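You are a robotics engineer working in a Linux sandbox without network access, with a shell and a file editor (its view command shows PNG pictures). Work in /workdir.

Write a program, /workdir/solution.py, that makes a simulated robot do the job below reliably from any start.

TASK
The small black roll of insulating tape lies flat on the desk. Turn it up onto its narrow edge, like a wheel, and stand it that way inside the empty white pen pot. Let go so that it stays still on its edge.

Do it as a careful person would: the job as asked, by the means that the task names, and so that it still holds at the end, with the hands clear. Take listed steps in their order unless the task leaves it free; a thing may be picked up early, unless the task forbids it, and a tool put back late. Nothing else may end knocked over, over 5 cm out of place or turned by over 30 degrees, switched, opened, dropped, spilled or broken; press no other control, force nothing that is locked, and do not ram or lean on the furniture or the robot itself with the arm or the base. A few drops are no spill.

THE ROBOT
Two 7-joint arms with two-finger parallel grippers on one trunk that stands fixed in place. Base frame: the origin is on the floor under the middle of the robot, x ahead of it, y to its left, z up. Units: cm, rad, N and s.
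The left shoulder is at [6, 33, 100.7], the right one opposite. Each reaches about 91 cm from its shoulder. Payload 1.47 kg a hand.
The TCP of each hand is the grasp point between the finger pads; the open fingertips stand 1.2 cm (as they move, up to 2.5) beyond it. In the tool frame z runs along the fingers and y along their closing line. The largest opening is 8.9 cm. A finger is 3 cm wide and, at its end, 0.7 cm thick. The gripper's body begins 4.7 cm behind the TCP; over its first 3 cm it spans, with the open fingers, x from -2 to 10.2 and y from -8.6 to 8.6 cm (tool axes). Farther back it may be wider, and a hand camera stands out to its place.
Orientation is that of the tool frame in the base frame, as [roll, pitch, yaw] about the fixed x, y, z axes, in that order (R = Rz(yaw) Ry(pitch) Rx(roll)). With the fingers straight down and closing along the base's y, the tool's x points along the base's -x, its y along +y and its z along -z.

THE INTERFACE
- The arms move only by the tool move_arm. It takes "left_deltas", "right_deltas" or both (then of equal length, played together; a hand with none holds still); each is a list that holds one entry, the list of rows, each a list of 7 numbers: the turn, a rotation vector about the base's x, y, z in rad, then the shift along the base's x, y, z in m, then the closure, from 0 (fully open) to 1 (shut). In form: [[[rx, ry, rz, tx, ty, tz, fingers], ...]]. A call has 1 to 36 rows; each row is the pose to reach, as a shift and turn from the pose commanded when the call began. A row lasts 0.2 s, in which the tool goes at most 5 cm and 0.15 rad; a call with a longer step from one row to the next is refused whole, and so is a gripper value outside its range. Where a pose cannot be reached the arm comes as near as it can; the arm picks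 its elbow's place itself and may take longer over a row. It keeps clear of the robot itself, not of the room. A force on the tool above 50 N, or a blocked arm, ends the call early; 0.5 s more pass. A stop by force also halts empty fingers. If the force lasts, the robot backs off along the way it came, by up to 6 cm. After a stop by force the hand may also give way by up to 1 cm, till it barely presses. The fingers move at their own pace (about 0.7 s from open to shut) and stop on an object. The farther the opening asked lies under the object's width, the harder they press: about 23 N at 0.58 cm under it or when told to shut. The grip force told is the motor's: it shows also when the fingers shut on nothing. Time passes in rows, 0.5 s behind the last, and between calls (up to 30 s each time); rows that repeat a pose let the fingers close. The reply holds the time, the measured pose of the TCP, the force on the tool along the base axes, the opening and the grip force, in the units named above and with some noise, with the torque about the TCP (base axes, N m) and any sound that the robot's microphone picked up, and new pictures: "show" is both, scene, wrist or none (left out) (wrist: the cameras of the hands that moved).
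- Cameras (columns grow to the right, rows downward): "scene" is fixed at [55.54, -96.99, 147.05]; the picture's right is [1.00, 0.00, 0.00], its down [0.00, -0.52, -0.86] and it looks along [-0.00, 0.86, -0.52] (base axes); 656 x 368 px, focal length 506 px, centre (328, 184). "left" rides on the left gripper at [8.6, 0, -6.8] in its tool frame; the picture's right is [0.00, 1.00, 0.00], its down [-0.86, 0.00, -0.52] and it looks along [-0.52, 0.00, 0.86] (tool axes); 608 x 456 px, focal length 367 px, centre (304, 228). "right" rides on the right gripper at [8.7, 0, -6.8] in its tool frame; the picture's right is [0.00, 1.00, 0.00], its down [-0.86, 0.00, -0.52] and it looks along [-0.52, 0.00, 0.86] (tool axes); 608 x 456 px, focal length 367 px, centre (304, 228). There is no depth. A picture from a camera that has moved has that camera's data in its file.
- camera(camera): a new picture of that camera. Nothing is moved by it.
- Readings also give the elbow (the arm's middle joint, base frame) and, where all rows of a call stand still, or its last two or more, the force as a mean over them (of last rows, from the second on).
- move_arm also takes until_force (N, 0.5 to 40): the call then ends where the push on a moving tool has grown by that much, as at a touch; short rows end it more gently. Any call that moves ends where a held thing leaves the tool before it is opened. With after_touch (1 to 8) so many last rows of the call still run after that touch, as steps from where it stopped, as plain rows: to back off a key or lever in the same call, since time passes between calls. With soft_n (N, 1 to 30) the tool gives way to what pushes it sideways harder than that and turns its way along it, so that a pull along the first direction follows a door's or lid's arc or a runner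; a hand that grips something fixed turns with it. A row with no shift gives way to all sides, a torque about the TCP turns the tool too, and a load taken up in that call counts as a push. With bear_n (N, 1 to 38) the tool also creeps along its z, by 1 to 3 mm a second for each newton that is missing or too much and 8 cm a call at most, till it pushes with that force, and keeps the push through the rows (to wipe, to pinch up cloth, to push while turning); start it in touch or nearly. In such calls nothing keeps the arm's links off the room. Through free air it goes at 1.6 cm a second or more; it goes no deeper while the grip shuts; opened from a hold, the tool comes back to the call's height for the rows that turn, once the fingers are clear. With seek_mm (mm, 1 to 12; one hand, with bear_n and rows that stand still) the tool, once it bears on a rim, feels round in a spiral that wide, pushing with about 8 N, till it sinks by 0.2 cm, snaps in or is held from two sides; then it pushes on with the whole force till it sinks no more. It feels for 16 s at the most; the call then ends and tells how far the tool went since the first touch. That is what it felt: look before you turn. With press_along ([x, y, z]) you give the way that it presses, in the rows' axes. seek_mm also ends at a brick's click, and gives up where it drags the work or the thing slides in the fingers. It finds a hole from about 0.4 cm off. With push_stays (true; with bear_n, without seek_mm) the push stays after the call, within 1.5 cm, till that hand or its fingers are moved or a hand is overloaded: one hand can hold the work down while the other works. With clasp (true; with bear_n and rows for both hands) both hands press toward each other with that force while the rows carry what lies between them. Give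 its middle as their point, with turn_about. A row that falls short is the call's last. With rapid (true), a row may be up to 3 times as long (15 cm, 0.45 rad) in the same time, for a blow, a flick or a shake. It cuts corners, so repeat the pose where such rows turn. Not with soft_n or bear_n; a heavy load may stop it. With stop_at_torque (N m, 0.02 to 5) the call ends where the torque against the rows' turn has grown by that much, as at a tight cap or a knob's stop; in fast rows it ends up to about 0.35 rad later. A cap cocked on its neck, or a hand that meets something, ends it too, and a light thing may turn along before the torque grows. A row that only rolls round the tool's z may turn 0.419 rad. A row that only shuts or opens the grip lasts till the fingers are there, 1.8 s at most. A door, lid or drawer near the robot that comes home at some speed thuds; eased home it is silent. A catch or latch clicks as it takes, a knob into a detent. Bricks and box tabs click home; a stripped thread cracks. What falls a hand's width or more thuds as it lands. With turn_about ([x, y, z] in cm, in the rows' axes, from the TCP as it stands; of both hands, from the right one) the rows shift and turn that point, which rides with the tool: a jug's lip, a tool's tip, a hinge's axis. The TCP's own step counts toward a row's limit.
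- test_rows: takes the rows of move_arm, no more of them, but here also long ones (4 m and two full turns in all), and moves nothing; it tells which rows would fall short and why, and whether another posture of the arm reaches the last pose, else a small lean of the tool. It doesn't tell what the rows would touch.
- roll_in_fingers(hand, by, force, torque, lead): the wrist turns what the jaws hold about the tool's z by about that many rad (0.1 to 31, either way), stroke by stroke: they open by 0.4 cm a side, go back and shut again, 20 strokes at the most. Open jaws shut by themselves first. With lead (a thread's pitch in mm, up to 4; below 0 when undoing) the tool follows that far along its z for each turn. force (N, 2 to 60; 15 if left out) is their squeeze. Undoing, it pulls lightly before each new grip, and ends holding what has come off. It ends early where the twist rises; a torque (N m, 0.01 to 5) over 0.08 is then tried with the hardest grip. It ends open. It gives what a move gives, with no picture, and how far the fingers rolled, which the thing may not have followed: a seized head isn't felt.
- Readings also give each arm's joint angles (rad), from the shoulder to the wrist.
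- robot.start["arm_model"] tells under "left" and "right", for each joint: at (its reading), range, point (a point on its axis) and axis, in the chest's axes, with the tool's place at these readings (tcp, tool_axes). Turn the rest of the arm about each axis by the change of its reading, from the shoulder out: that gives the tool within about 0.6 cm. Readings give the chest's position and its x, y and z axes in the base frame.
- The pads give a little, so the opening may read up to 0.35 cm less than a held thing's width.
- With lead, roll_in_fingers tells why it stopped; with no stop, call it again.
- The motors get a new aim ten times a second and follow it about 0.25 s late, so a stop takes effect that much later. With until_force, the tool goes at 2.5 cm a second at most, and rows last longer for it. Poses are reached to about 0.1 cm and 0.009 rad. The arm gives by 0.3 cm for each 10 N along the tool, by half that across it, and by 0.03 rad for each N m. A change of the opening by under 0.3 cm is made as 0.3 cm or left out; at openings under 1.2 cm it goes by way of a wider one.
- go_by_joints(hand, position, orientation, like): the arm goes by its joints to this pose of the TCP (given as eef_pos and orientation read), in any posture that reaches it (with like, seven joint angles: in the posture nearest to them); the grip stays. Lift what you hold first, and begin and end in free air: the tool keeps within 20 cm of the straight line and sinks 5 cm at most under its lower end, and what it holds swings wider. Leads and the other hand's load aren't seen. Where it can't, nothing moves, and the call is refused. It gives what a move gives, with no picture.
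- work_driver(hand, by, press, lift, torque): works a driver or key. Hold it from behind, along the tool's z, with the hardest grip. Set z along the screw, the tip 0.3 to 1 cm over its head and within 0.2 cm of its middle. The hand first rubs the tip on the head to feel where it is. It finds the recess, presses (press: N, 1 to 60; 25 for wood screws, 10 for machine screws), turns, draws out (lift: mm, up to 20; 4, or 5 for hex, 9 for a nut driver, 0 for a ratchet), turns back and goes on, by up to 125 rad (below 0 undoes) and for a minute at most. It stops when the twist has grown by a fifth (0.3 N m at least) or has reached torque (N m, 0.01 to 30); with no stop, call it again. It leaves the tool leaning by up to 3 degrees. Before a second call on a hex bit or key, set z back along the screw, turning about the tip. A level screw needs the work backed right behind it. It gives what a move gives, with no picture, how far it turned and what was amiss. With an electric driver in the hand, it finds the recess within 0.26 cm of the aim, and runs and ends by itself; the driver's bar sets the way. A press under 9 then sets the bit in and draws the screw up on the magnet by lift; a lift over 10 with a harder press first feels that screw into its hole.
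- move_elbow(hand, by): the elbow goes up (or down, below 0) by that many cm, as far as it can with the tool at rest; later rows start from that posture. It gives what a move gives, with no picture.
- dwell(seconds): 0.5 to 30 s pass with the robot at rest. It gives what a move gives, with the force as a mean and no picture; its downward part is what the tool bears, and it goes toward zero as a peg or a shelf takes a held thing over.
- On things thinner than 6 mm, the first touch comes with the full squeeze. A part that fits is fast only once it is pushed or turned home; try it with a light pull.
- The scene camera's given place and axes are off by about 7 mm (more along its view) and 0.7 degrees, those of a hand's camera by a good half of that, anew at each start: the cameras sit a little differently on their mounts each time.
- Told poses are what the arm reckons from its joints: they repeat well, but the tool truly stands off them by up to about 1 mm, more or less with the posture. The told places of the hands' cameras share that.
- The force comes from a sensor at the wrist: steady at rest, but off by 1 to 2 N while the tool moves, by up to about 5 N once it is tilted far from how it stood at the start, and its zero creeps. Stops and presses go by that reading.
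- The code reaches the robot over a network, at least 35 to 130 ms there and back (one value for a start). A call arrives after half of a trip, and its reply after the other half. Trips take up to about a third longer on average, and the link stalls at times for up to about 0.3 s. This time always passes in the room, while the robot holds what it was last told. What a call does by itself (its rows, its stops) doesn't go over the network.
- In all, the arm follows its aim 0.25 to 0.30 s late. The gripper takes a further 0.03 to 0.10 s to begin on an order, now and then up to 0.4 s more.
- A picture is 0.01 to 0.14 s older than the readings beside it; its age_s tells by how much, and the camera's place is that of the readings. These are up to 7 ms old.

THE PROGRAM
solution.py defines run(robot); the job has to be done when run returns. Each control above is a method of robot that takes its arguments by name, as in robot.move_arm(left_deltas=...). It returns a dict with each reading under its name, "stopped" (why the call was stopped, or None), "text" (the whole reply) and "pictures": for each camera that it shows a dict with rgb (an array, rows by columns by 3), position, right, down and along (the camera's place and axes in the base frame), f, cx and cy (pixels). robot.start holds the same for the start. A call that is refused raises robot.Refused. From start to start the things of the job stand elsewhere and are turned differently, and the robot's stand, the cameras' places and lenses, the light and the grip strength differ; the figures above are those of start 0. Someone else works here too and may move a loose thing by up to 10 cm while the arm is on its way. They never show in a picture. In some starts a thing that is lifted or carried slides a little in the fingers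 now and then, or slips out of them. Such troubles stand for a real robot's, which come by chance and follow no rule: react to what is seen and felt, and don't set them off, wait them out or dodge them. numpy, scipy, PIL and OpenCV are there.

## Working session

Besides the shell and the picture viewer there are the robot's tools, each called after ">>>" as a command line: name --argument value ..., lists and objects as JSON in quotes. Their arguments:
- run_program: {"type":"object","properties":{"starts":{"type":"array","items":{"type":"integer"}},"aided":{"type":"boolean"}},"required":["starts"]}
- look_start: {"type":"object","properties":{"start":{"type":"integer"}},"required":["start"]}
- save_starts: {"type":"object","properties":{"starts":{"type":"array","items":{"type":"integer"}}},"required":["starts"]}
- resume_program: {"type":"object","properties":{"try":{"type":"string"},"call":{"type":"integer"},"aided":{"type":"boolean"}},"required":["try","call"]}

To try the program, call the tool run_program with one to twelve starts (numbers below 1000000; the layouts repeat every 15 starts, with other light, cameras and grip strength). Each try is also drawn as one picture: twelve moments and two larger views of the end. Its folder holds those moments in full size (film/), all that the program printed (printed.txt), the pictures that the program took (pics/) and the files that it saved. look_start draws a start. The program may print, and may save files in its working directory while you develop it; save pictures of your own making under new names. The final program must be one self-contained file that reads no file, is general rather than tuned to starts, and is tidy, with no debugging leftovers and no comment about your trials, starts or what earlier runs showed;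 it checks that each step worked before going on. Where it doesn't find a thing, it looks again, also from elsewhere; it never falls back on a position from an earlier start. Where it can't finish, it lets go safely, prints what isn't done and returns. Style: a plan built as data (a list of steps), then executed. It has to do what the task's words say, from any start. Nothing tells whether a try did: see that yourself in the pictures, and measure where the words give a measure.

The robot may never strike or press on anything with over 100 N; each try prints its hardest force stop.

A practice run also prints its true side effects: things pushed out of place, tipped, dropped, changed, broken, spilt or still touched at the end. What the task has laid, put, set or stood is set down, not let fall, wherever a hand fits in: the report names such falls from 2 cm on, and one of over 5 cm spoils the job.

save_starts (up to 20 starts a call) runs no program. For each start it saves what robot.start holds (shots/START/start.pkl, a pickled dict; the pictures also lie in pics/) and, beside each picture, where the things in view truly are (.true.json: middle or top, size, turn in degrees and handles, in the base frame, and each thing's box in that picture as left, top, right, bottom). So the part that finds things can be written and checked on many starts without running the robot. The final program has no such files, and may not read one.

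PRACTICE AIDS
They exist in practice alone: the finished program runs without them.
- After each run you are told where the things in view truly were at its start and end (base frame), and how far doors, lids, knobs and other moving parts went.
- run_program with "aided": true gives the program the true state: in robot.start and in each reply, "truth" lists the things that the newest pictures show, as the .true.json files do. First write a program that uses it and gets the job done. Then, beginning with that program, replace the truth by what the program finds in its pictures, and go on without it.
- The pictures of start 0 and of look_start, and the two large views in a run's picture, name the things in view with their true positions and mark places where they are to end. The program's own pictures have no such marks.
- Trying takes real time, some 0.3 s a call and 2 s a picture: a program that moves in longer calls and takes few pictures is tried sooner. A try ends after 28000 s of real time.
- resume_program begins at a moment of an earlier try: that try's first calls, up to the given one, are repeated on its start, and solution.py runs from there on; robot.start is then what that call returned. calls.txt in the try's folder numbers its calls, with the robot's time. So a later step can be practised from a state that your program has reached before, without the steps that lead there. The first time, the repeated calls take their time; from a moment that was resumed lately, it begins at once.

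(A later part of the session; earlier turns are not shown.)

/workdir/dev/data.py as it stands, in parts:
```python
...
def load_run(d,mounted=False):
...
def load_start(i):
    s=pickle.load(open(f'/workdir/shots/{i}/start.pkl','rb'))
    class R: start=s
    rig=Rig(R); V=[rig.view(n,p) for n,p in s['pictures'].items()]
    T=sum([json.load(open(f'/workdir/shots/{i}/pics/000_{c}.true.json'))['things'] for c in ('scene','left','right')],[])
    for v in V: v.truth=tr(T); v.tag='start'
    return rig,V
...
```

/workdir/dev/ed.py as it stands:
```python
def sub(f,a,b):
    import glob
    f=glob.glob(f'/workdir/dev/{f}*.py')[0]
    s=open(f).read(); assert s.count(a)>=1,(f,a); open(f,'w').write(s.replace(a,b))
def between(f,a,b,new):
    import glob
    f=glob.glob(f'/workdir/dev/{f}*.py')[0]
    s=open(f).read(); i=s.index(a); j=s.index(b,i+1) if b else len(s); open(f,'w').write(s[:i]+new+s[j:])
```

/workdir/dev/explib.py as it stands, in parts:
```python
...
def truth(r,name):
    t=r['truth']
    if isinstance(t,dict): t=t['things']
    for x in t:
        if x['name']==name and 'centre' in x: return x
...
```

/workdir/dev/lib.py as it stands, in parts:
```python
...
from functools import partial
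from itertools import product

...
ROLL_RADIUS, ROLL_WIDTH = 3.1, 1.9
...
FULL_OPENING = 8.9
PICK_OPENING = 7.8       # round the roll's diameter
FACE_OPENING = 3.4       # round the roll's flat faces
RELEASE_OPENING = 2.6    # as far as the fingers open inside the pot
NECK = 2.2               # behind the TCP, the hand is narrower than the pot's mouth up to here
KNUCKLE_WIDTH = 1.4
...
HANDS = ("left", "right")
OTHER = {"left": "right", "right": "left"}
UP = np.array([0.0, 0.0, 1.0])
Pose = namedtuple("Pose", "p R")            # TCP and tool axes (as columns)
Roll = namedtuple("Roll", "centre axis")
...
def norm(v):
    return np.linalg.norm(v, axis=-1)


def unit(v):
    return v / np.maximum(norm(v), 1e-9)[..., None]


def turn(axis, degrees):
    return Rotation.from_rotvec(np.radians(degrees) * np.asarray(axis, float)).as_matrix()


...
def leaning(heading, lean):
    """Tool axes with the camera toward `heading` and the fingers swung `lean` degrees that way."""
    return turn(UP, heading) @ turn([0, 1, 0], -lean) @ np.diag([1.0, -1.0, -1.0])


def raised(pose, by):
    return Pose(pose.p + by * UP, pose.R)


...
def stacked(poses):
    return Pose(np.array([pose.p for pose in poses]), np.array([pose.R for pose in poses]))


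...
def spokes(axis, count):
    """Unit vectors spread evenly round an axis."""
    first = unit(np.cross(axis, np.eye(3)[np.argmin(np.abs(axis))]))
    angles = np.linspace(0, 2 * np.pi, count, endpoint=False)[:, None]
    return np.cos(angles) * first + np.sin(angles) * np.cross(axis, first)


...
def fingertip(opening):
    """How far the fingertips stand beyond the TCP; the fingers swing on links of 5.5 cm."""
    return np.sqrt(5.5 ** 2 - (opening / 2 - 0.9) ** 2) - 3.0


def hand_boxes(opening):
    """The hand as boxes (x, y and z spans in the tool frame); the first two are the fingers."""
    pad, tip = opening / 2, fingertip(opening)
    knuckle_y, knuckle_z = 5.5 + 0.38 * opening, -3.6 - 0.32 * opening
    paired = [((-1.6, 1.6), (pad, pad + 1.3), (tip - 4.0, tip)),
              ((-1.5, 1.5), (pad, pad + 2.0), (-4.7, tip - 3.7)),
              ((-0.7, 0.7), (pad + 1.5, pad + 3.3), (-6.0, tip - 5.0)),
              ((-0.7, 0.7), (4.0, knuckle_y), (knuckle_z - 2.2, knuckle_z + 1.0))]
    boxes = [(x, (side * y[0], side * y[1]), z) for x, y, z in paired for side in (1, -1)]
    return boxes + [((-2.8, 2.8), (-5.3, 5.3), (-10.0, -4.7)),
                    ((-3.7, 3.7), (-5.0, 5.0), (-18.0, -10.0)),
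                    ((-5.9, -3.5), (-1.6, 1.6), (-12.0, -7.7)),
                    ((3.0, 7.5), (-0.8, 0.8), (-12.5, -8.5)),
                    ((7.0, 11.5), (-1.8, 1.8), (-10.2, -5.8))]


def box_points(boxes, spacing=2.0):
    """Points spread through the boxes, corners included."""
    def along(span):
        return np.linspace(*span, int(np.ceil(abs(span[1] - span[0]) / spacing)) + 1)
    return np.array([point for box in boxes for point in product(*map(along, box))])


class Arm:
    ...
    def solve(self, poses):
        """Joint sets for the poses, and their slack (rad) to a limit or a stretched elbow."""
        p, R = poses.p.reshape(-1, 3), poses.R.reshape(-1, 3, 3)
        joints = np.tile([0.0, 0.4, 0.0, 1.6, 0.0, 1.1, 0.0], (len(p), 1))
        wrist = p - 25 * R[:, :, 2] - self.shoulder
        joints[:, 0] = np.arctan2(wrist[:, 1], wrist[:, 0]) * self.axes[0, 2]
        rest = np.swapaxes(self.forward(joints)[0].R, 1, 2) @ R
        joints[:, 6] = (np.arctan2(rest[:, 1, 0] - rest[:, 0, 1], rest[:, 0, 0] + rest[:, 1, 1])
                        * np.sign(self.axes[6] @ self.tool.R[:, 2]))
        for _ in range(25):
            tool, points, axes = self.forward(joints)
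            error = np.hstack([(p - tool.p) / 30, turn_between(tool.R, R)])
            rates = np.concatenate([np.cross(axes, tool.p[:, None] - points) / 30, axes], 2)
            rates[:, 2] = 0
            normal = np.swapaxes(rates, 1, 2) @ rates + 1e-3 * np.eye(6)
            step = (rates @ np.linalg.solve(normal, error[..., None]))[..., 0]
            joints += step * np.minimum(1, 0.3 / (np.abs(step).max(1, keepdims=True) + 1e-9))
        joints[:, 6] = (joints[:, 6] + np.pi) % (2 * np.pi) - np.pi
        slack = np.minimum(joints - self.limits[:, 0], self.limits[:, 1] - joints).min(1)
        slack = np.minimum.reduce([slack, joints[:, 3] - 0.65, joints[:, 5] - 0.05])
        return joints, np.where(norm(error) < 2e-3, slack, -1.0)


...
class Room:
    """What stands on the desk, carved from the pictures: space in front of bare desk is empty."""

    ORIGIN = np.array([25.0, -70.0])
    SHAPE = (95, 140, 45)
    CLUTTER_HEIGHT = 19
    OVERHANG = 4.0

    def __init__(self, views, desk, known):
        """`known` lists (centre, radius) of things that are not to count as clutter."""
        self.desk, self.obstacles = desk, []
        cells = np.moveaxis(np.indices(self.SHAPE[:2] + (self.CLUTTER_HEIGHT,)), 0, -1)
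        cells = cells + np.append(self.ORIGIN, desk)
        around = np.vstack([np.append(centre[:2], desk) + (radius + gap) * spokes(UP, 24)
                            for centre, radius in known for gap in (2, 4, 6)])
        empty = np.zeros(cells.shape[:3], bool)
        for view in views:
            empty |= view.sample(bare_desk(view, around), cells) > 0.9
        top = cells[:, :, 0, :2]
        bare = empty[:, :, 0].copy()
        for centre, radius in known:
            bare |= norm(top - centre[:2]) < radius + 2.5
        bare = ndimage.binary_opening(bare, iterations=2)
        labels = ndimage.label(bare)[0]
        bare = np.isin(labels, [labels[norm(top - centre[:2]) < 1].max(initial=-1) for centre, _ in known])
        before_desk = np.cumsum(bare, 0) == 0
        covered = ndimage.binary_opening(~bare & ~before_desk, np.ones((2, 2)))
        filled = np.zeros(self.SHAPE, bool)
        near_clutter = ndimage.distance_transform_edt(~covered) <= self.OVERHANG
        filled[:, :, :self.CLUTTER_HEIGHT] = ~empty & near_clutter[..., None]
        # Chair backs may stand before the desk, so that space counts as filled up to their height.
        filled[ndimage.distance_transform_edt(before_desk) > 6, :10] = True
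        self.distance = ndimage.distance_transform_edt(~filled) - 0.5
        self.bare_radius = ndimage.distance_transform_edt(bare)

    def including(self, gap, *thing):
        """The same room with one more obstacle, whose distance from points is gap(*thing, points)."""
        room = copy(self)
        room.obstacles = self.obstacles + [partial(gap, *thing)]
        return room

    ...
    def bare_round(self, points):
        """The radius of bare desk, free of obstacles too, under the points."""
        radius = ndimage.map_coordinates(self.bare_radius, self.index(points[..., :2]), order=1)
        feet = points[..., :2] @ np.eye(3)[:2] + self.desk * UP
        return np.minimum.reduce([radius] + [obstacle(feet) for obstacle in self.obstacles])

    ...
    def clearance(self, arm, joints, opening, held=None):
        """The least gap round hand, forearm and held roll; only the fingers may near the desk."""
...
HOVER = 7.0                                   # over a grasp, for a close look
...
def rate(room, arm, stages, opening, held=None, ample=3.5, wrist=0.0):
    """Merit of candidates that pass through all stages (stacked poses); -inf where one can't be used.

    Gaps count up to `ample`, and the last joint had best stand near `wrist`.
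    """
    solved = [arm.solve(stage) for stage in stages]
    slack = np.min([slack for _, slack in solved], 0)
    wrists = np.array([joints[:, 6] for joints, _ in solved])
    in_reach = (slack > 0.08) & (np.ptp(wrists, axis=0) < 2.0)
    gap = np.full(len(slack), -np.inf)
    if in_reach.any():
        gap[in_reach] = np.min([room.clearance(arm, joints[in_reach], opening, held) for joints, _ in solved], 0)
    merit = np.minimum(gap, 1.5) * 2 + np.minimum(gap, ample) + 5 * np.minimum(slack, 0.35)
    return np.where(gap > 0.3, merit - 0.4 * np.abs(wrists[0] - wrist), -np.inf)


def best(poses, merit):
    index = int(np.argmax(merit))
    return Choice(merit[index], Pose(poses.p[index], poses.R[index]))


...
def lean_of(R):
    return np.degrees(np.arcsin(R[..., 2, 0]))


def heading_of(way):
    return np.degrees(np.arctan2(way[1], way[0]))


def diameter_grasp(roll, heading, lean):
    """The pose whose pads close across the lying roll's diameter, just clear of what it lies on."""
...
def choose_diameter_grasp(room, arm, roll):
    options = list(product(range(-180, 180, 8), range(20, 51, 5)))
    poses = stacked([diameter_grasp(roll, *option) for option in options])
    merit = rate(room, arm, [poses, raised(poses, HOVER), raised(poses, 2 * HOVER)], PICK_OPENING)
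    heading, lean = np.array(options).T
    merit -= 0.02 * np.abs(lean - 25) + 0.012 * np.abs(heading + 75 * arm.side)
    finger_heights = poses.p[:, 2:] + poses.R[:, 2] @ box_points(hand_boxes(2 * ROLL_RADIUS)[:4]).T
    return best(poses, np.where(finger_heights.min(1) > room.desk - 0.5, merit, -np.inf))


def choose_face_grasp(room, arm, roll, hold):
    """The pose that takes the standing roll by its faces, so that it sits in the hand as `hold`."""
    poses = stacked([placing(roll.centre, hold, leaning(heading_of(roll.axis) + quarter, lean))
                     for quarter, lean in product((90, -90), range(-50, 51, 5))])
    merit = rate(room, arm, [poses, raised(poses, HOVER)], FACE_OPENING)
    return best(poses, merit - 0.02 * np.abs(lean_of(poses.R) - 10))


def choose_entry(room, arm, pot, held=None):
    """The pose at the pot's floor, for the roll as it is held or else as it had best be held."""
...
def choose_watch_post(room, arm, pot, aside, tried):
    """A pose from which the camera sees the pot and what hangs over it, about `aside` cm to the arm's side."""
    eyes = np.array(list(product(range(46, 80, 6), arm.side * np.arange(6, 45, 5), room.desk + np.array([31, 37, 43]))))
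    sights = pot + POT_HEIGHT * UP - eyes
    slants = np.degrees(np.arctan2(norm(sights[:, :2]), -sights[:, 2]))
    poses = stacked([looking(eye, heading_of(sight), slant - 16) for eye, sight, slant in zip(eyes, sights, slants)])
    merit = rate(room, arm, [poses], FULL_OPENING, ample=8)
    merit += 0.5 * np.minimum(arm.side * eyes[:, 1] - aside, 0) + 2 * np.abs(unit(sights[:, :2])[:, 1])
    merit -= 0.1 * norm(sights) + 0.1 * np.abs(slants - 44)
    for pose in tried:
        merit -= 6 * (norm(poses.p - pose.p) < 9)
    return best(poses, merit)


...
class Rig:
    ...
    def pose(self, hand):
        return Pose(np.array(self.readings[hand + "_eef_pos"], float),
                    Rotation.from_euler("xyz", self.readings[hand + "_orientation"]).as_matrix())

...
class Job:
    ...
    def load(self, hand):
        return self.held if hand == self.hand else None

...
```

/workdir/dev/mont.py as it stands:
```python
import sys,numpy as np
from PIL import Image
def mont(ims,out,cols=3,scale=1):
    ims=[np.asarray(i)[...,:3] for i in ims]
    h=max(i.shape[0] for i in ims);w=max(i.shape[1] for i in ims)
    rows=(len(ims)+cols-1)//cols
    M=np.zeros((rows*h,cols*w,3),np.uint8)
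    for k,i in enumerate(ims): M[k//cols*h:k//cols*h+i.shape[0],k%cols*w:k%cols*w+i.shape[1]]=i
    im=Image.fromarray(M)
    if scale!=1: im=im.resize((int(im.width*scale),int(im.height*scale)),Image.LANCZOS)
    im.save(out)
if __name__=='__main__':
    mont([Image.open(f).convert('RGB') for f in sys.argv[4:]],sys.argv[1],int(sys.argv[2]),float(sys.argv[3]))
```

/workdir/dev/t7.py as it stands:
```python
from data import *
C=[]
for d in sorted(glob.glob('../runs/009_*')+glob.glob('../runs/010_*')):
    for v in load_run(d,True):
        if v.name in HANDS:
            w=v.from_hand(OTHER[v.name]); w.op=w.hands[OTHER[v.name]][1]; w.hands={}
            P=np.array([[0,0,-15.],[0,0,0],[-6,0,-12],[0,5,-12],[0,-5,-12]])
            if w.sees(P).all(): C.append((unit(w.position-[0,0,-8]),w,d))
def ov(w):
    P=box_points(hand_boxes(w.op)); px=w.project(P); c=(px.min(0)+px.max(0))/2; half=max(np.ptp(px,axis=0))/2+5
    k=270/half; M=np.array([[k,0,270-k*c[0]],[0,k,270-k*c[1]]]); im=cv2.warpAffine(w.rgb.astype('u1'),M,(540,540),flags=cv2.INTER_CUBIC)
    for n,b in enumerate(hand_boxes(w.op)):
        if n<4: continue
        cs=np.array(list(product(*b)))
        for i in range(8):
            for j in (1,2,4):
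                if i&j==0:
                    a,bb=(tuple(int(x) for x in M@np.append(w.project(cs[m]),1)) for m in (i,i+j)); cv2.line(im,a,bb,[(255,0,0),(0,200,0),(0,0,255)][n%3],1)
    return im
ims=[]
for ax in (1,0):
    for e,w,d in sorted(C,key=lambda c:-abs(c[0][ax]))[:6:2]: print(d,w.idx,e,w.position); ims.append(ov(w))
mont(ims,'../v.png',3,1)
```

View /workdir/v.png

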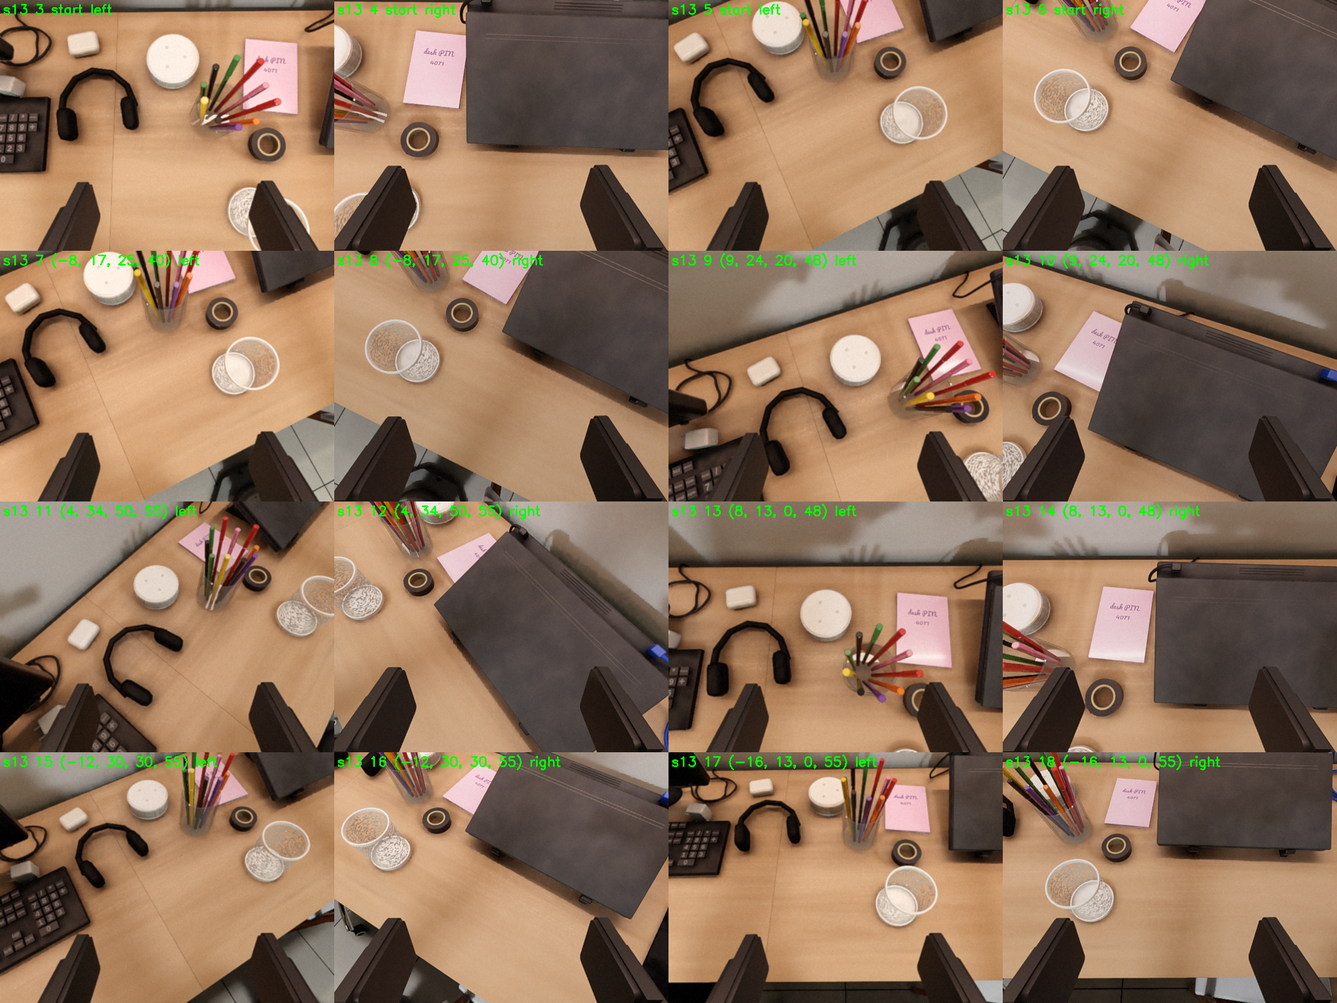

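```bash
cd /workdir/dev && python t7.py && python - <<'E'
import json
for i in range(15):
    T=sum([json.load(open(f'/workdir/shots/{i}/pics/000_{c}.true.json'))['things'] for c in ('scene','left','right')],[])
    print(i,{t['name']:t.get('centre') or t.get('top') for t in T})
E
```

```text
../runs/010_start1 23 [0.02 1.   0.02] [ 0.6  32.37 -7.36]
../runs/009_start8 15 [0.1  0.96 0.25] [ 3.8  35.19  1.1 ]
../runs/010_start1 26 [-0.33  0.94  0.02] [-11.43  32.29  -7.43]
../runs/009_start5 11 [0.61 0.38 0.7 ] [14.49  9.04  8.58]
../runs/010_start9 11 [0.58 0.01 0.81] [14.75  0.16 12.73]
../runs/009_start8 13 [0.52 0.44 0.73] [11.78  9.94  8.43]
0 {'insulating tape': [65.0, -20.9, 76.9], 'pen pot': [72.9, 14.1, 80.9], 'fineliner pen': [82.1, 3.2, 84.7]}
1 {'insulating tape': [62.6, -17.7, 76.9], 'pen pot': [62.5, 11.9, 80.9]}
2 {'insulating tape': [61.7, -11.1, 76.9], 'pen pot': [58.7, -0.3, 80.9], 'fineliner pen': [83.5, 3.5, 85.0]}
3 {'insulating tape': [79.4, -1.9, 76.9], 'pen pot': [64.7, -6.0, 80.9], 'fineliner pen': [87.1, 13.2, 84.7]}
4 {'insulating tape': [71.8, -6.4, 76.9], 'pen pot': [63.7, 22.3, 80.9]}
5 {'insulating tape': [59.2, -11.5, 76.9], 'pen pot': [69.3, 14.6, 80.9]}
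6 {'insulating tape': [82.8, -3.8, 76.9], 'pen pot': [78.0, 13.6, 80.9], 'grey laptop lid': [97.1, -30.6, 83.5], 'grey laptop': [98.8, -30.7, 82.7], 'laptop stand': [97.8, -30.6, 80.9]}
7 {'insulating tape': [66.1, -0.3, 76.9], 'grey laptop lid': [87.1, -35.6, 83.5], 'pen pot': [76.7, -10.9, 80.9], 'grey laptop': [88.8, -35.7, 82.7], 'laptop stand': [87.8, -35.6, 80.9]}
8 {'insulating tape': [71.8, 6.3, 76.9], 'pen pot': [73.3, 18.8, 76.4]}
9 {'insulating tape': [78.9, -5.1, 76.9], 'pen pot': [75.2, 5.1, 80.9]}
10 {'insulating tape': [63.9, -10.8, 76.9], 'pen pot': [77.7, 12.8, 80.9], 'fineliner pen': [92.5, 11.3, 84.7], 'pen cup': [89.5, 11.4, 80.7], 'headset': [93.1, 32.9, 78.1], 'keyboard number pad three key': [84.0, 46.3, 77.8]}
11 {'insulating tape': [73.8, -7.4, 76.9], 'pen pot': [63.8, 16.6, 80.9], 'fineliner pen': [82.1, 4.7, 84.1]}
12 {'insulating tape': [64.2, -14.2, 76.9], 'pen pot': [70.9, 6.4, 80.9], 'grey laptop lid': [92.1, -30.6, 83.5], 'grey laptop': [93.8, -30.7, 82.7], 'laptop stand': [92.8, -30.6, 80.9]}
13 {'insulating tape': [79.4, 1.2, 76.9], 'pen pot': [67.6, 4.8, 80.9]}
14 {'insulating tape': [63.5, -17.9, 76.9], 'pen pot': [62.6, 8.5, 80.9]}
```

View /workdir/v.png

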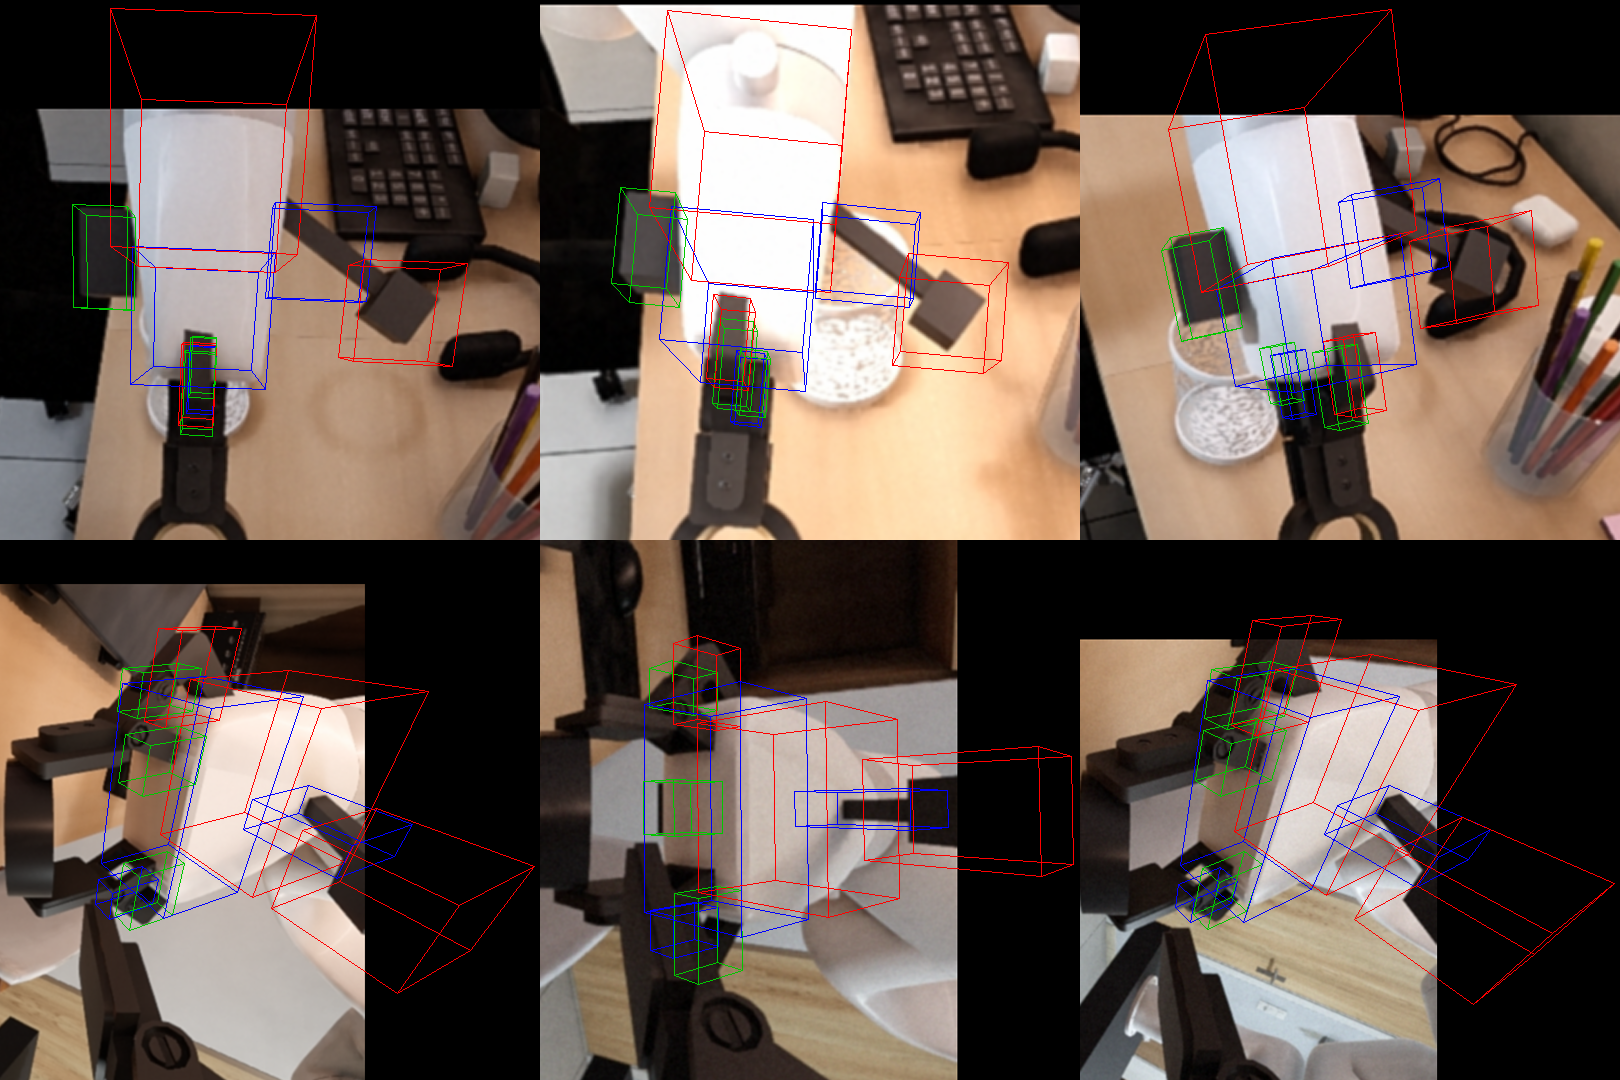

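```bash
cd /workdir/dev && python - <<'E'
import pickle
S=pickle.load(open('../runs/011_start13/shots.pkl','rb'))
seen={}
for s in S:
    for t in s['truth'] or []:
        k=(t['name'],tuple(t.get('centre') or t.get('top')))
        seen.setdefault(k,t)
for k,t in sorted(seen.items()):
    if 'key' in k[0]: continue
    print({a:b for a,b in t.items() if a not in('box','boxes','picture')})
E
```

```text
{'name': 'fineliner pen', 'centre': [81.6, 11.4, 84.4], 'size': [0.9, 0.7, 15.6], 'yaw': 179.0, 'tilt': 8, 'foot_top_z': [76.6, 92.2]}
{'name': 'fineliner pen', 'centre': [82.1, 9.8, 84.1], 'size': [0.9, 0.7, 15.0], 'yaw': -145.0, 'tilt': 8, 'foot_top_z': [76.6, 91.6]}
{'name': 'fineliner pen', 'centre': [82.1, 13.2, 84.7], 'size': [0.9, 0.7, 16.2], 'yaw': 143.0, 'tilt': 9, 'foot_top_z': [76.6, 92.7]}
{'name': 'fineliner pen', 'centre': [83.5, 8.6, 85.0], 'size': [0.9, 0.7, 16.8], 'yaw': -109.0, 'tilt': 9, 'foot_top_z': [76.6, 93.3]}
{'name': 'fineliner pen', 'centre': [83.6, 14.3, 85.0], 'size': [0.9, 0.7, 16.8], 'yaw': 107.0, 'tilt': 9, 'foot_top_z': [76.6, 93.3]}
{'name': 'fineliner pen', 'centre': [85.3, 8.7, 84.1], 'size': [0.9, 0.7, 15.0], 'yaw': -73.0, 'tilt': 8, 'foot_top_z': [76.6, 91.6]}
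{'name': 'fineliner pen', 'centre': [85.4, 14.1, 84.1], 'size': [0.9, 0.7, 15.0], 'yaw': 71.0, 'tilt': 8, 'foot_top_z': [76.6, 91.6]}
{'name': 'fineliner pen', 'centre': [86.9, 9.6, 85.0], 'size': [0.9, 0.7, 16.8], 'yaw': -37.0, 'tilt': 9, 'foot_top_z': [76.6, 93.3]}
{'name': 'fineliner pen', 'centre': [86.9, 13.1, 84.4], 'size': [0.9, 0.7, 15.6], 'yaw': 35.0, 'tilt': 8, 'foot_top_z': [76.6, 92.2]}
{'name': 'fineliner pen', 'centre': [87.5, 11.4, 84.7], 'size': [0.9, 0.7, 16.2], 'yaw': -1.0, 'tilt': 9, 'foot_top_z': [76.6, 92.7]}
{'name': 'grey laptop', 'centre': [88.8, -25.7, 82.7], 'size': [35.5, 22.5, 1.4], 'yaw': -92.0, 'tilt': 23, 'foot_top_z': [77.7, 87.8]}
{'name': 'grey laptop lid', 'centre': [87.1, -25.6, 83.5], 'handles': [[78.2, -25.3, 79.7]], 'moves': 'turns', 'axis': [0.03, 1.0, 0.0], 'pivot': [96.1, -25.9, 87.0], 'now': -0.0, 'shut_open': [0.0, 100.0]}
{'name': 'headset', 'centre': [88.1, 33.0, 78.1], 'size': [15.9, 13.9, 4.2], 'yaw': -80.0, 'tilt': 0, 'foot_top_z': [76.0, 80.2]}
{'name': 'insulating tape', 'centre': [79.4, 1.2, 76.9], 'size': [6.2, 6.2, 1.9], 'yaw': -127.0, 'tilt': 0, 'foot_top_z': [76.0, 77.9]}
{'name': 'laptop charging plug', 'centre': [98.1, -11.2, 88.2], 'size': [1.6, 1.2, 1.8], 'yaw': -92.0, 'tilt': 23, 'foot_top_z': [87.1, 89.3]}
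{'name': 'laptop stand', 'centre': [87.8, -25.6, 80.9], 'size': [22.2, 20.8, 9.8], 'yaw': -92.0, 'tilt': 0, 'foot_top_z': [76.0, 85.8]}
{'name': 'network plug', 'centre': [97.1, -38.7, 88.3], 'size': [1.5, 1.2, 2.0], 'yaw': -92.0, 'tilt': 23, 'foot_top_z': [87.1, 89.4]}
{'name': 'pen cup', 'centre': [84.5, 11.4, 80.7], 'size': [8.0, 8.0, 9.5], 'yaw': -90.0, 'tilt': 0, 'foot_top_z': [76.0, 85.5]}
{'name': 'pen pot', 'top': [67.6, 4.8, 76.4], 'size': [5.5, 5.5], 'yaw': -107.0}
{'name': 'pen pot', 'centre': [67.6, 4.8, 80.9], 'size': [8.0, 8.0, 9.8], 'yaw': -107.0, 'tilt': 0, 'foot_top_z': [76.0, 85.8]}
```

```bash
cd /workdir/dev && python - <<'E'
from ed import *
between('p1','    return boxes + [((-2.8','\n\ndef box_points','''    return boxes + [((-2.2, 2.2), (-5.0, 5.0), (-18.0, -4.7)),
                    ((-3.5, 3.5), (-3.2, 3.2), (-18.0, -8.5)),
                    ((-5.9, -3.5), (-1.6, 1.6), (-12.0, -7.7)),
                    ((3.0, 7.5), (-0.8, 0.8), (-12.5, -9.0)),
                    ((7.3, 10.6), (-1.7, 1.7), (-10.0, -6.5))]
''')
sub('p1','joints[:, 3] - 0.65','joints[:, 3] - 0.55')
sub('p0','PICK_OPENING = 7.8 ','PICK_OPENING = 7.4 ')
E
cat > trueroom.py <<'E'
from data import *
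# true clutter, for start 13's stand; off shifts it
def true_filled(off=(0,0),res=1.0):
    c=np.moveaxis(np.indices(Room.SHAPE),0,-1)+np.append(Room.ORIGIN,76.)
    return true_gap(c,off)
def boxgap(P,lo,hi):
    b=np.maximum(np.array(lo)-P,P-np.array(hi)); return norm(np.maximum(b,0))+np.minimum(b.max(-1),0)
def cyl(P,c,r,top):
    a=norm(P[...,:2]-c)-r; b=P[...,2]-top
    return np.hypot(np.maximum(a,0),np.maximum(b,0))+np.minimum(np.maximum(a,b),0)
def true_gap(P,off=(0,0)):
    P=P-np.append(off,0)
    lap=np.maximum(boxgap(P,(77.3,-43.5,70),(100,-7.6,89.5)),(P[...,2]-80.2-(P[...,0]-78)*.4245)*.92)
    return np.minimum.reduce([cyl(P,(84.5,11.4),4.0,85.5),cyl(P,(84.5,11.4),3.4+(np.clip(P[...,2],76,93.3)-85)*.16,93.3),lap,boxgap(P,(81,25,70),(95,41,80.2)),cyl(P,(94.5,19.5),5,80.5),boxgap(P,(104,-99,0),(140,99,200)),boxgap(P,(74,43,70),(90,90,78.5))])
class TrueRoom(Room):
    def __init__(s,off=(0,0)): s.desk=76.; s.obstacles=[]; s.off=off
    def gap(s,P): return np.minimum.reduce([true_gap(P,s.off)]+[o(P) for o in s.obstacles])
E
cat > t8.py <<'E'
from trueroom import *
V=load_run('../runs/011_start13',True); rig,_=load_start(13)
roll=Roll(V[0].truth['roll'],UP); pot=V[0].truth['pot']
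ims=[]
def rep(r):
    for h in HANDS:
        arm=rig.arms[h]
        options=list(product(range(-100,100,4),np.arange(20,51,2.5)))
        poses=stacked([diameter_grasp(roll,*o) for o in options])
        j,s=arm.solve(poses); j2,s2=arm.solve(raised(poses,7))
        ok=np.where(np.minimum(s,s2)>0.05)[0]
        g=r.clearance(arm,j,7.4); g2=r.clearance(arm,j2,7.4); gt=T.clearance(arm,j,7.4)
        for i in ok[np.argsort(-np.minimum(g,g2)[ok])][:2]: print('  ',h,np.array(options[i]),np.round([s[i],s2[i],g[i],g2[i],gt[i],j[i,3]],2))
T=TrueRoom().including(pot_gap,pot); rep(T)
for oh,sel in product((4,1.5),(range(7),range(len(V)))):
    Room.OVERHANG=oh
    room=Room([V[i] for i in sel],76.,[(roll.centre,3.1),(pot,4.08)])
    for z in (1,6,11,14,17):
        f=(room.distance[:,:,z]<0)[40:80,45:95][::-1,::-1]; t=(true_filled()[:,:,z]<0)[40:80,45:95][::-1,::-1]; im=cv2.resize(np.dstack([t*255,f*255,f*255]).astype('u1'),None,fx=6,fy=6,interpolation=cv2.INTER_NEAREST)
        cv2.circle(im,(int((24.5-1.2)*6),int((104.5-79.4)*6)),19,(255,0,0),1); cv2.putText(im,str(z),(5,190),0,.8,(0,255,0),2); im[:,0]=128; im[0]=128; ims.append(im)
    print(oh,len(sel)); rep(room.including(pot_gap,pot))
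mont(ims,'../v.png',5,1)
E
python t8.py
```

```text
   left [16.  27.5] [0.14 0.11 0.37 2.77 0.37 0.69]
   left [12. 25.] [0.1  0.06 0.34 2.55 0.34 0.65]
   right [16.  22.5] [0.1  0.06 0.94 2.77 0.94 0.65]
   right [20.  22.5] [0.12 0.09 0.85 2.69 0.85 0.67]
4 7
   left [12. 25.] [ 0.1   0.06 -0.   -0.09  0.34  0.65]
   left [ 8. 25.] [ 0.19  0.16 -0.11  0.33 -0.11  0.74]
   right [12. 25.] [ 0.24  0.23 -0.   -0.09  0.34  0.79]
   right [ 8. 25.] [ 0.21  0.19 -0.11  0.33 -0.11  0.76]
4 19
   left [16.  27.5] [0.14 0.11 0.37 1.73 0.37 0.69]
   left [12. 25.] [0.1  0.06 0.34 1.98 0.34 0.65]
   right [16.  22.5] [0.1  0.06 0.94 1.85 0.94 0.65]
   right [20.  22.5] [0.12 0.09 0.85 1.71 0.85 0.67]
1.5 7
   left [16.  27.5] [0.14 0.11 0.37 1.23 0.37 0.69]
   left [12. 25.] [0.1  0.06 0.34 1.47 0.34 0.65]
   right [16.  22.5] [0.1  0.06 0.77 0.95 0.94 0.65]
   right [20.  22.5] [0.12 0.09 0.7  1.02 0.85 0.67]
1.5 19
   left [-48.  25.] [ 0.28  0.27  0.62  1.32 -1.44  0.83]
   left [-48.   22.5] [ 0.15  0.11  0.62  1.28 -1.34  0.7 ]
   right [16.  22.5] [0.1  0.06 0.94 1.85 0.94 0.65]
   right [20.  22.5] [0.12 0.09 0.85 1.71 0.85 0.67]
```

View /workdir/v.png

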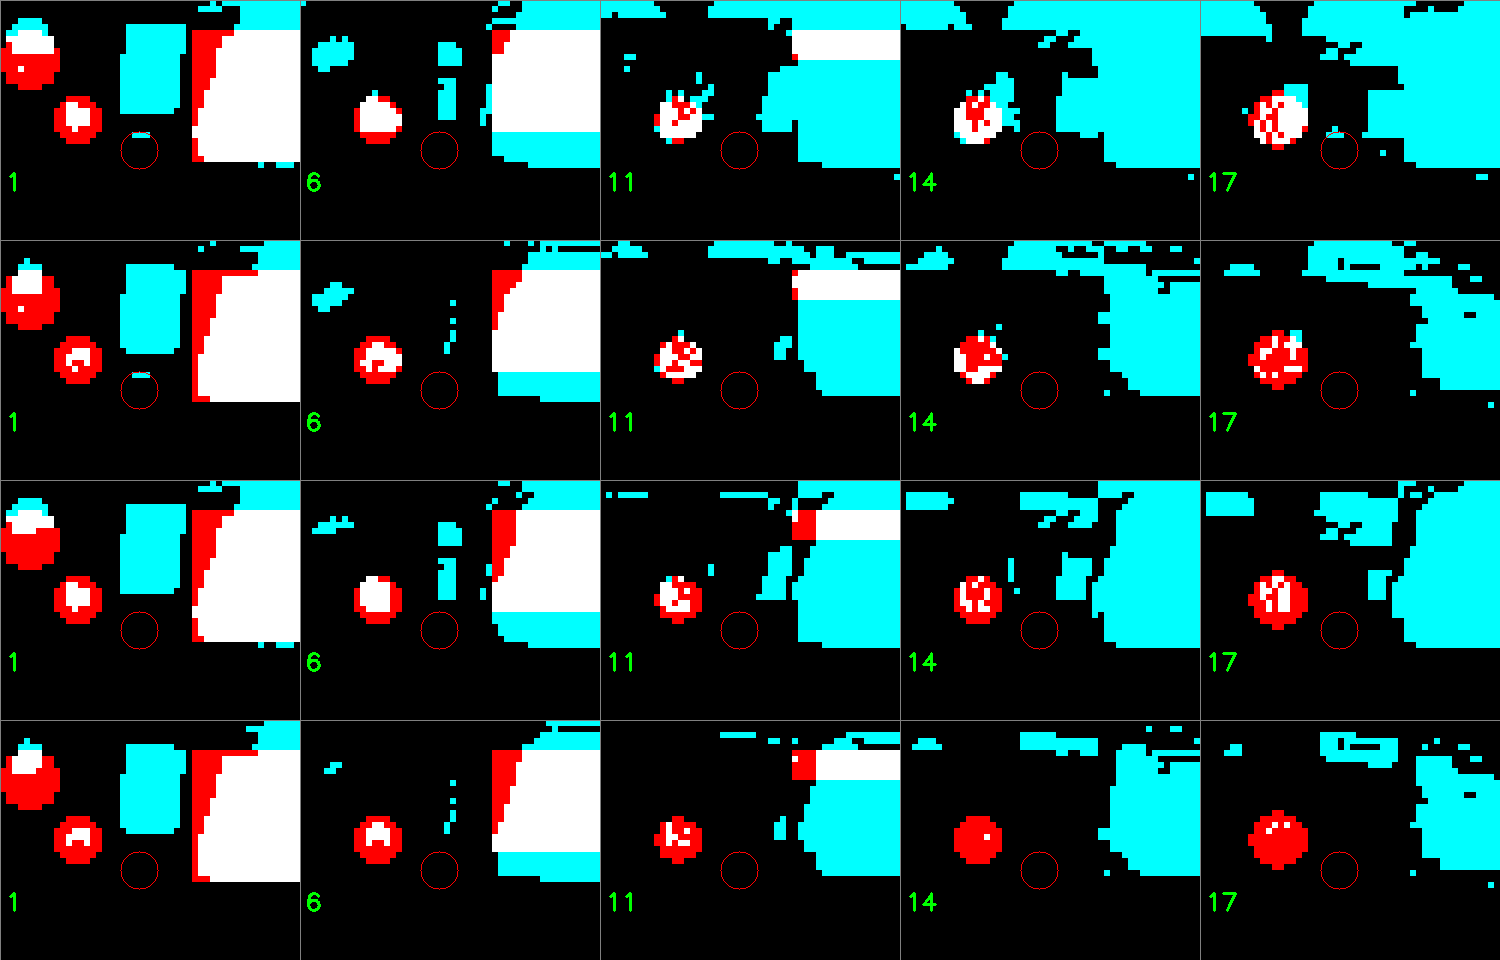

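```bash
cd /workdir/dev && nproc && python - <<'E'
from ed import *
sub('p3','''        # Chair backs''','''        lumps = ndimage.label(filled, np.ones((3, 3, 3)))[0]
        filled &= (np.bincount(lumps.ravel()) > self.SPECK)[lumps]
        # Chair backs''')
sub('p3','''    OVERHANG = 4.0
''','''    OVERHANG = 4.0     # of a thing, beyond the patch of desk that it hides from all sides
    SPECK = 25         # lumps of up to so many cells are remains of the carving
''')
sub('p4','''product(range(-180, 180, 8), range(20, 51, 5)))''','''product(range(-180, 180, 5), np.arange(20, 51, 2.5)))''')
sub('p4','''[poses, raised(poses, HOVER), raised(poses, 2 * HOVER)], PICK_OPENING)''','''[poses, raised(poses, HOVER)], PICK_OPENING)''')
sub('p4','slack > 0.08','slack > 0.05')
E
cat > mc.py <<'E'
import os; os.environ['OMP_NUM_THREADS']='1'; os.environ['OPENBLAS_NUM_THREADS']='1'
from trueroom import *
import multiprocessing as mp,sys,time
rig,_=load_start(13)
def sample(seed):
    g=np.random.default_rng(seed)
    while True:
        off=np.array([g.choice([0,0,5,10]),g.choice([0,-5,-10])])
        r=np.array([g.uniform(58,80),g.uniform(-13,12)])+off; p=np.array([g.uniform(58,78),g.uniform(-7,25)])+off
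        if norm(r-p)<10.5 or r[0]>83.5 or p[0]>79: continue
        if seed%2:
            a=g.uniform(0,7); r=r+g.uniform(4,10)*np.array([np.cos(a),np.sin(a)])
        r=np.append(r,76.95); p=np.append(p,76)
        if norm((r-p)[:2])<8.5 or true_gap(r,off)<4.5 or true_gap(p+UP,off)<6 or r[0]-off[0]<57: continue
        return off,Roll(r,UP),p
def one(seed):
    off,roll,pot=sample(seed); T=TrueRoom(off); R=T.including(pot_gap,pot); res=[]
    for h in HANDS:
        arm=rig.arms[h]; g=choose_diameter_grasp(R,arm,roll); e=choose_entry(T,rig.arms[OTHER[h]],pot)
        res.append((g.merit+e.merit,g.merit,e.merit,R.clearance(arm,arm.solve(g.pose)[0],PICK_OPENING)[0]))
    return seed,off,roll.centre,pot,np.array(res)
if __name__=='__main__':
    t=time.time(); out=mp.Pool().map(one,range(int(sys.argv[1])))
    for s,off,r,p,res in out:
        b=res[np.argmax(res[:,0])]
        if not np.isfinite(b[0]) or b[3]<0.8: print(s,off,r[:2],p[:2],round(norm((r-p)[:2]),1),res[:,1:].ravel())
    print(time.time()-t)
E
python mc.py 120
```

```text
2
44 [0 0] [75.54  9.52] [68.48 -0.69] 12.4 [ 2.39  9.02  0.53  -inf  9.01 -3.1 ]
49 [ 0 -5] [79.67 -7.38] [70.47  8.99] 18.8 [ 1.84  7.9   0.43 -0.17  8.37  0.35]
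63 [ 0 -5] [82.04 -7.28] [68.11 -5.59] 14.0 [ -inf  9.45 -3.67  -inf  8.55 -3.36]
87 [ 5 -5] [82.03 -6.68] [72.62  1.7 ] 12.6 [ -inf  8.34 -2.06  2.56  8.61  0.79]
95 [  5 -10] [76.75 -4.87] [68.14 -1.  ] 9.4 [ -inf  9.21 -3.07  -inf  9.   -3.63]
105 [ 0 -5] [81.01 -6.36] [68.13  0.69] 14.7 [ -inf  8.78 -3.15  2.26  9.12  0.54]
66.71775603294373
```

```bash
cd /workdir/dev && python - <<'E'
from ed import *
sub('p4','''np.arange(20, 51, 2.5)))''','''np.arange(10, 51, 2.5)))''')
E
python mc.py 400
```

```text
44 [0 0] [75.54  9.52] [68.48 -0.69] 12.4 [ 2.39  9.02  0.53  -inf  9.01 -3.98]
49 [ 0 -5] [79.67 -7.38] [70.47  8.99] 18.8 [ 1.84  7.9   0.43 -0.17  8.37  0.35]
63 [ 0 -5] [82.04 -7.28] [68.11 -5.59] 14.0 [ -inf  9.45 -3.72  -inf  8.55 -0.77]
87 [ 5 -5] [82.03 -6.68] [72.62  1.7 ] 12.6 [ -inf  8.34 -3.25  2.56  8.61  0.79]
95 [  5 -10] [76.75 -4.87] [68.14 -1.  ] 9.4 [ -inf  9.21 -2.94  -inf  9.   -2.35]
105 [ 0 -5] [81.01 -6.36] [68.13  0.69] 14.7 [ -inf  8.78 -3.1   2.26  9.12  0.54]
143 [ 0 -5] [82.5  -6.93] [72.92 11.41] 20.7 [1.   -inf 0.39 0.92 8.37 0.38]
157 [0 0] [81.13 -3.  ] [61.91  3.59] 20.3 [ -inf  9.57 -0.98  -inf  9.61  3.37]
164 [ 10 -10] [ 79.76 -22.21] [ 70.05 -14.76] 12.2 [ -inf  9.69 -1.33  6.1   -inf  2.23]
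185 [  0 -10] [85.93 -8.12] [69.9  -4.45] 16.4 [ -inf  8.73 -3.64  1.66  8.4   0.33]
212 [  0 -10] [79.92 -8.21] [ 69.07 -11.36] 11.3 [ -inf  9.66 -2.47  -inf  7.88 -2.01]
217 [0 0] [86.9   0.94] [64.11 -4.15] 23.4 [ -inf  9.61  1.6   -inf  9.18 -1.29]
254 [ 5 -5] [82.63  0.86] [ 76.67 -10.1 ] 12.5 [ -inf  8.23  4.15  -inf  -inf -1.44]
270 [ 5 -5] [81.46 -5.91] [68.39 -7.63] 13.2 [ -inf  9.55 -2.66  2.79  8.33  0.58]
321 [ 0 -5] [86.08 -5.75] [72.51  5.79] 17.8 [ -inf  7.   -3.28  -inf  7.91  1.54]
375 [  0 -10] [83.3  -9.84] [62.72  4.81] 25.3 [-inf 9.37 0.93 2.42 9.61 0.57]
381 [ 0 -5] [81.95 -6.78] [58.98  7.74] 27.2 [1.43 9.54 0.46 1.38 9.62 0.51]
390 [ 5 -5] [83.36  0.36] [72.99 -5.88] 12.1 [ -inf  8.85 -1.14  -inf  7.93 -3.21]
265.2325601577759
```

```bash
cd /workdir/dev && cp -r /workdir/dev /workdir/dev_bak1 && python - <<'E'
from ed import *
sub('p0','from itertools import product','from itertools import cycle, product')
sub('p0','''NECK = 2.2 ''','''HOOK_DEPTH = 0.8         # of the shut fingertips' corner in the roll's hole
NECK = 2.2 ''')
between('p3','        top = cells[:, :, 0, :2]','        lumps =','''        to_known = np.min([norm(cells[:, :, 0, :2] - centre[:2]) - radius for centre, radius in known], 0)
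        labels = ndimage.label(ndimage.binary_opening(empty[:, :, 0] | (to_known < 2.5), iterations=2))[0]
        bare = np.isin(labels, labels[to_known < 0])
        before_desk = np.cumsum(bare, 0) == 0
        covered = ndimage.binary_opening(~bare & ~before_desk, np.ones((2, 2)))
        near_clutter = (ndimage.distance_transform_edt(~covered) <= self.OVERHANG) & (to_known > 1)
        filled = np.zeros(self.SHAPE, bool)
        filled[:, :, :self.CLUTTER_HEIGHT] = ~empty & near_clutter[..., None]
''')
sub('p4','np.where(gap > 0.3,','np.where(gap > 0.6,')
sub('p4','''def choose_face_grasp(''','''def hook(roll, heading, lean):
    """The pose with a corner of the shut fingertips in the middle of the lying roll's hole."""
    R, slope = leaning(heading, lean), np.tan(np.radians(lean))
    corner = (ROLL_WIDTH / 2 - HOOK_DEPTH) * UP + HOOK_DEPTH / 2 * (slope - 1 / slope) * turn(UP, heading)[:, 0]
    return Pose(roll.centre + corner + R @ [1.5, 0, -fingertip(0)], R)


def open_pulls(room, roll):
    """Shifts that slide the roll over bare desk, those first that end near the robot and in the open."""
    pulls = np.vstack([length * spokes(UP, 16) for length in (5, 9, 14)])
    bare = room.bare_round(roll.centre + np.linspace(0.2, 1, 8)[:, None, None] * pulls)
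    merit = np.minimum(bare[-1], 10) - 0.3 * pulls[:, 0] - 0.3 * norm(pulls)
    return [pulls[index] for index in np.argsort(-merit) if bare[:, index].min() > ROLL_RADIUS + 0.5]


def choose_hook(room, arm, roll, pull):
    poses = stacked([hook(roll, *option) for option in product(range(-180, 180, 6), range(25, 61, 5))])
    track = [Pose(poses.p + share * pull, poses.R) for share in np.linspace(0, 1, 5)]
    merit = (rate(room, arm, track + [raised(track[-1], HOVER)], 0)
             + 0.3 * rate(room, arm, [raised(poses, HOVER)], FACE_OPENING))
    ahead = poses.R[:, :, 0] @ unit(pull)      # pushed ahead, the roll would wedge under the fingers' ends
    return best(poses, merit - 0.03 * np.abs(lean_of(poses.R) - 35) - 6 * np.maximum(ahead, 0))


def choose_face_grasp(''')
sub('p4','''    merit -= 0.1 * norm(sights) + 0.1 * np.abs(slants - 44)
''','''    merit += 0.5 * np.minimum(room.gap(eyes + np.linspace(0.2, 0.7, 6)[:, None, None] * sights).min(0), 5)
    merit -= 0.1 * norm(sights) + 0.1 * np.abs(slants - 44)
''')
E
cat > mc2.py <<'E'
from mc import *
def two(seed):
    t=time.time()
    off,roll,pot=sample(seed); T=TrueRoom(off); R=T.including(pot_gap,pot)
    R.bare_round=lambda P:np.minimum(R.gap(P),P[...,0]-off[0]-53)
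    E={h:choose_entry(T,rig.arms[OTHER[h]],pot).merit for h in HANDS}
    gr=lambda r:max(choose_diameter_grasp(R,rig.arms[h],r).merit+E[h] for h in HANDS)
    if np.isfinite(gr(roll)): return seed,'direct',gr(roll)
    for n,pull in enumerate(open_pulls(R,roll)):
        H={h:choose_hook(R,rig.arms[h],roll,pull) for h in HANDS}; h=max(H,key=lambda h:H[h].merit)
        if np.isfinite(H[h].merit):
            m=gr(Roll(roll.centre+pull,UP))
            if np.isfinite(m): return seed,n,pull,h,round(H[h].merit,1),round(heading_of(H[h].pose.R[:,0])),round(lean_of(H[h].pose.R)),round(m,1),round(time.time()-t)
    return seed,'NONE',round(time.time()-t)
if __name__=='__main__':
    for r in mp.Pool().map(two,[44,49,63,87,95,105,143,157,164,185,212,217,254,270,321,375,381,390]): print(*r)
E
python mc2.py
```

```text
44 direct 11.37725526685761
49 0 [-14.   0.   0.] right 9.0 -30 35 16.0 3
63 NONE 13
87 direct 11.16939926686559
95 0 [-9.9 -9.9  0. ] right 7.7 84 55 16.6 3
105 0 [-12.93  -5.36   0.  ] right 6.1 6 25 16.7 3
143 0 [-14.   0.   0.] right 7.3 -24 45 16.0 3
157 0 [-6.36  6.36  0.  ] left 6.2 -54 45 15.3 3
164 14 [-12.93  -5.36   0.  ] right 9.9 66 35 13.4 24
185 1 [-5.  0.  0.] right 4.9 48 40 10.4 3
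212 NONE 14
217 NONE 13
254 0 [-8.31  3.44  0.  ] right 7.4 -6 50 16.0 2
270 direct 10.931037138726921
321 0 [-14.   0.   0.] right 6.4 -6 45 15.0 2
375 direct 12.02539125063886
381 direct 10.809640628309788
390 0 [-9.9  9.9  0. ] left 3.8 -36 60 16.5 2
```

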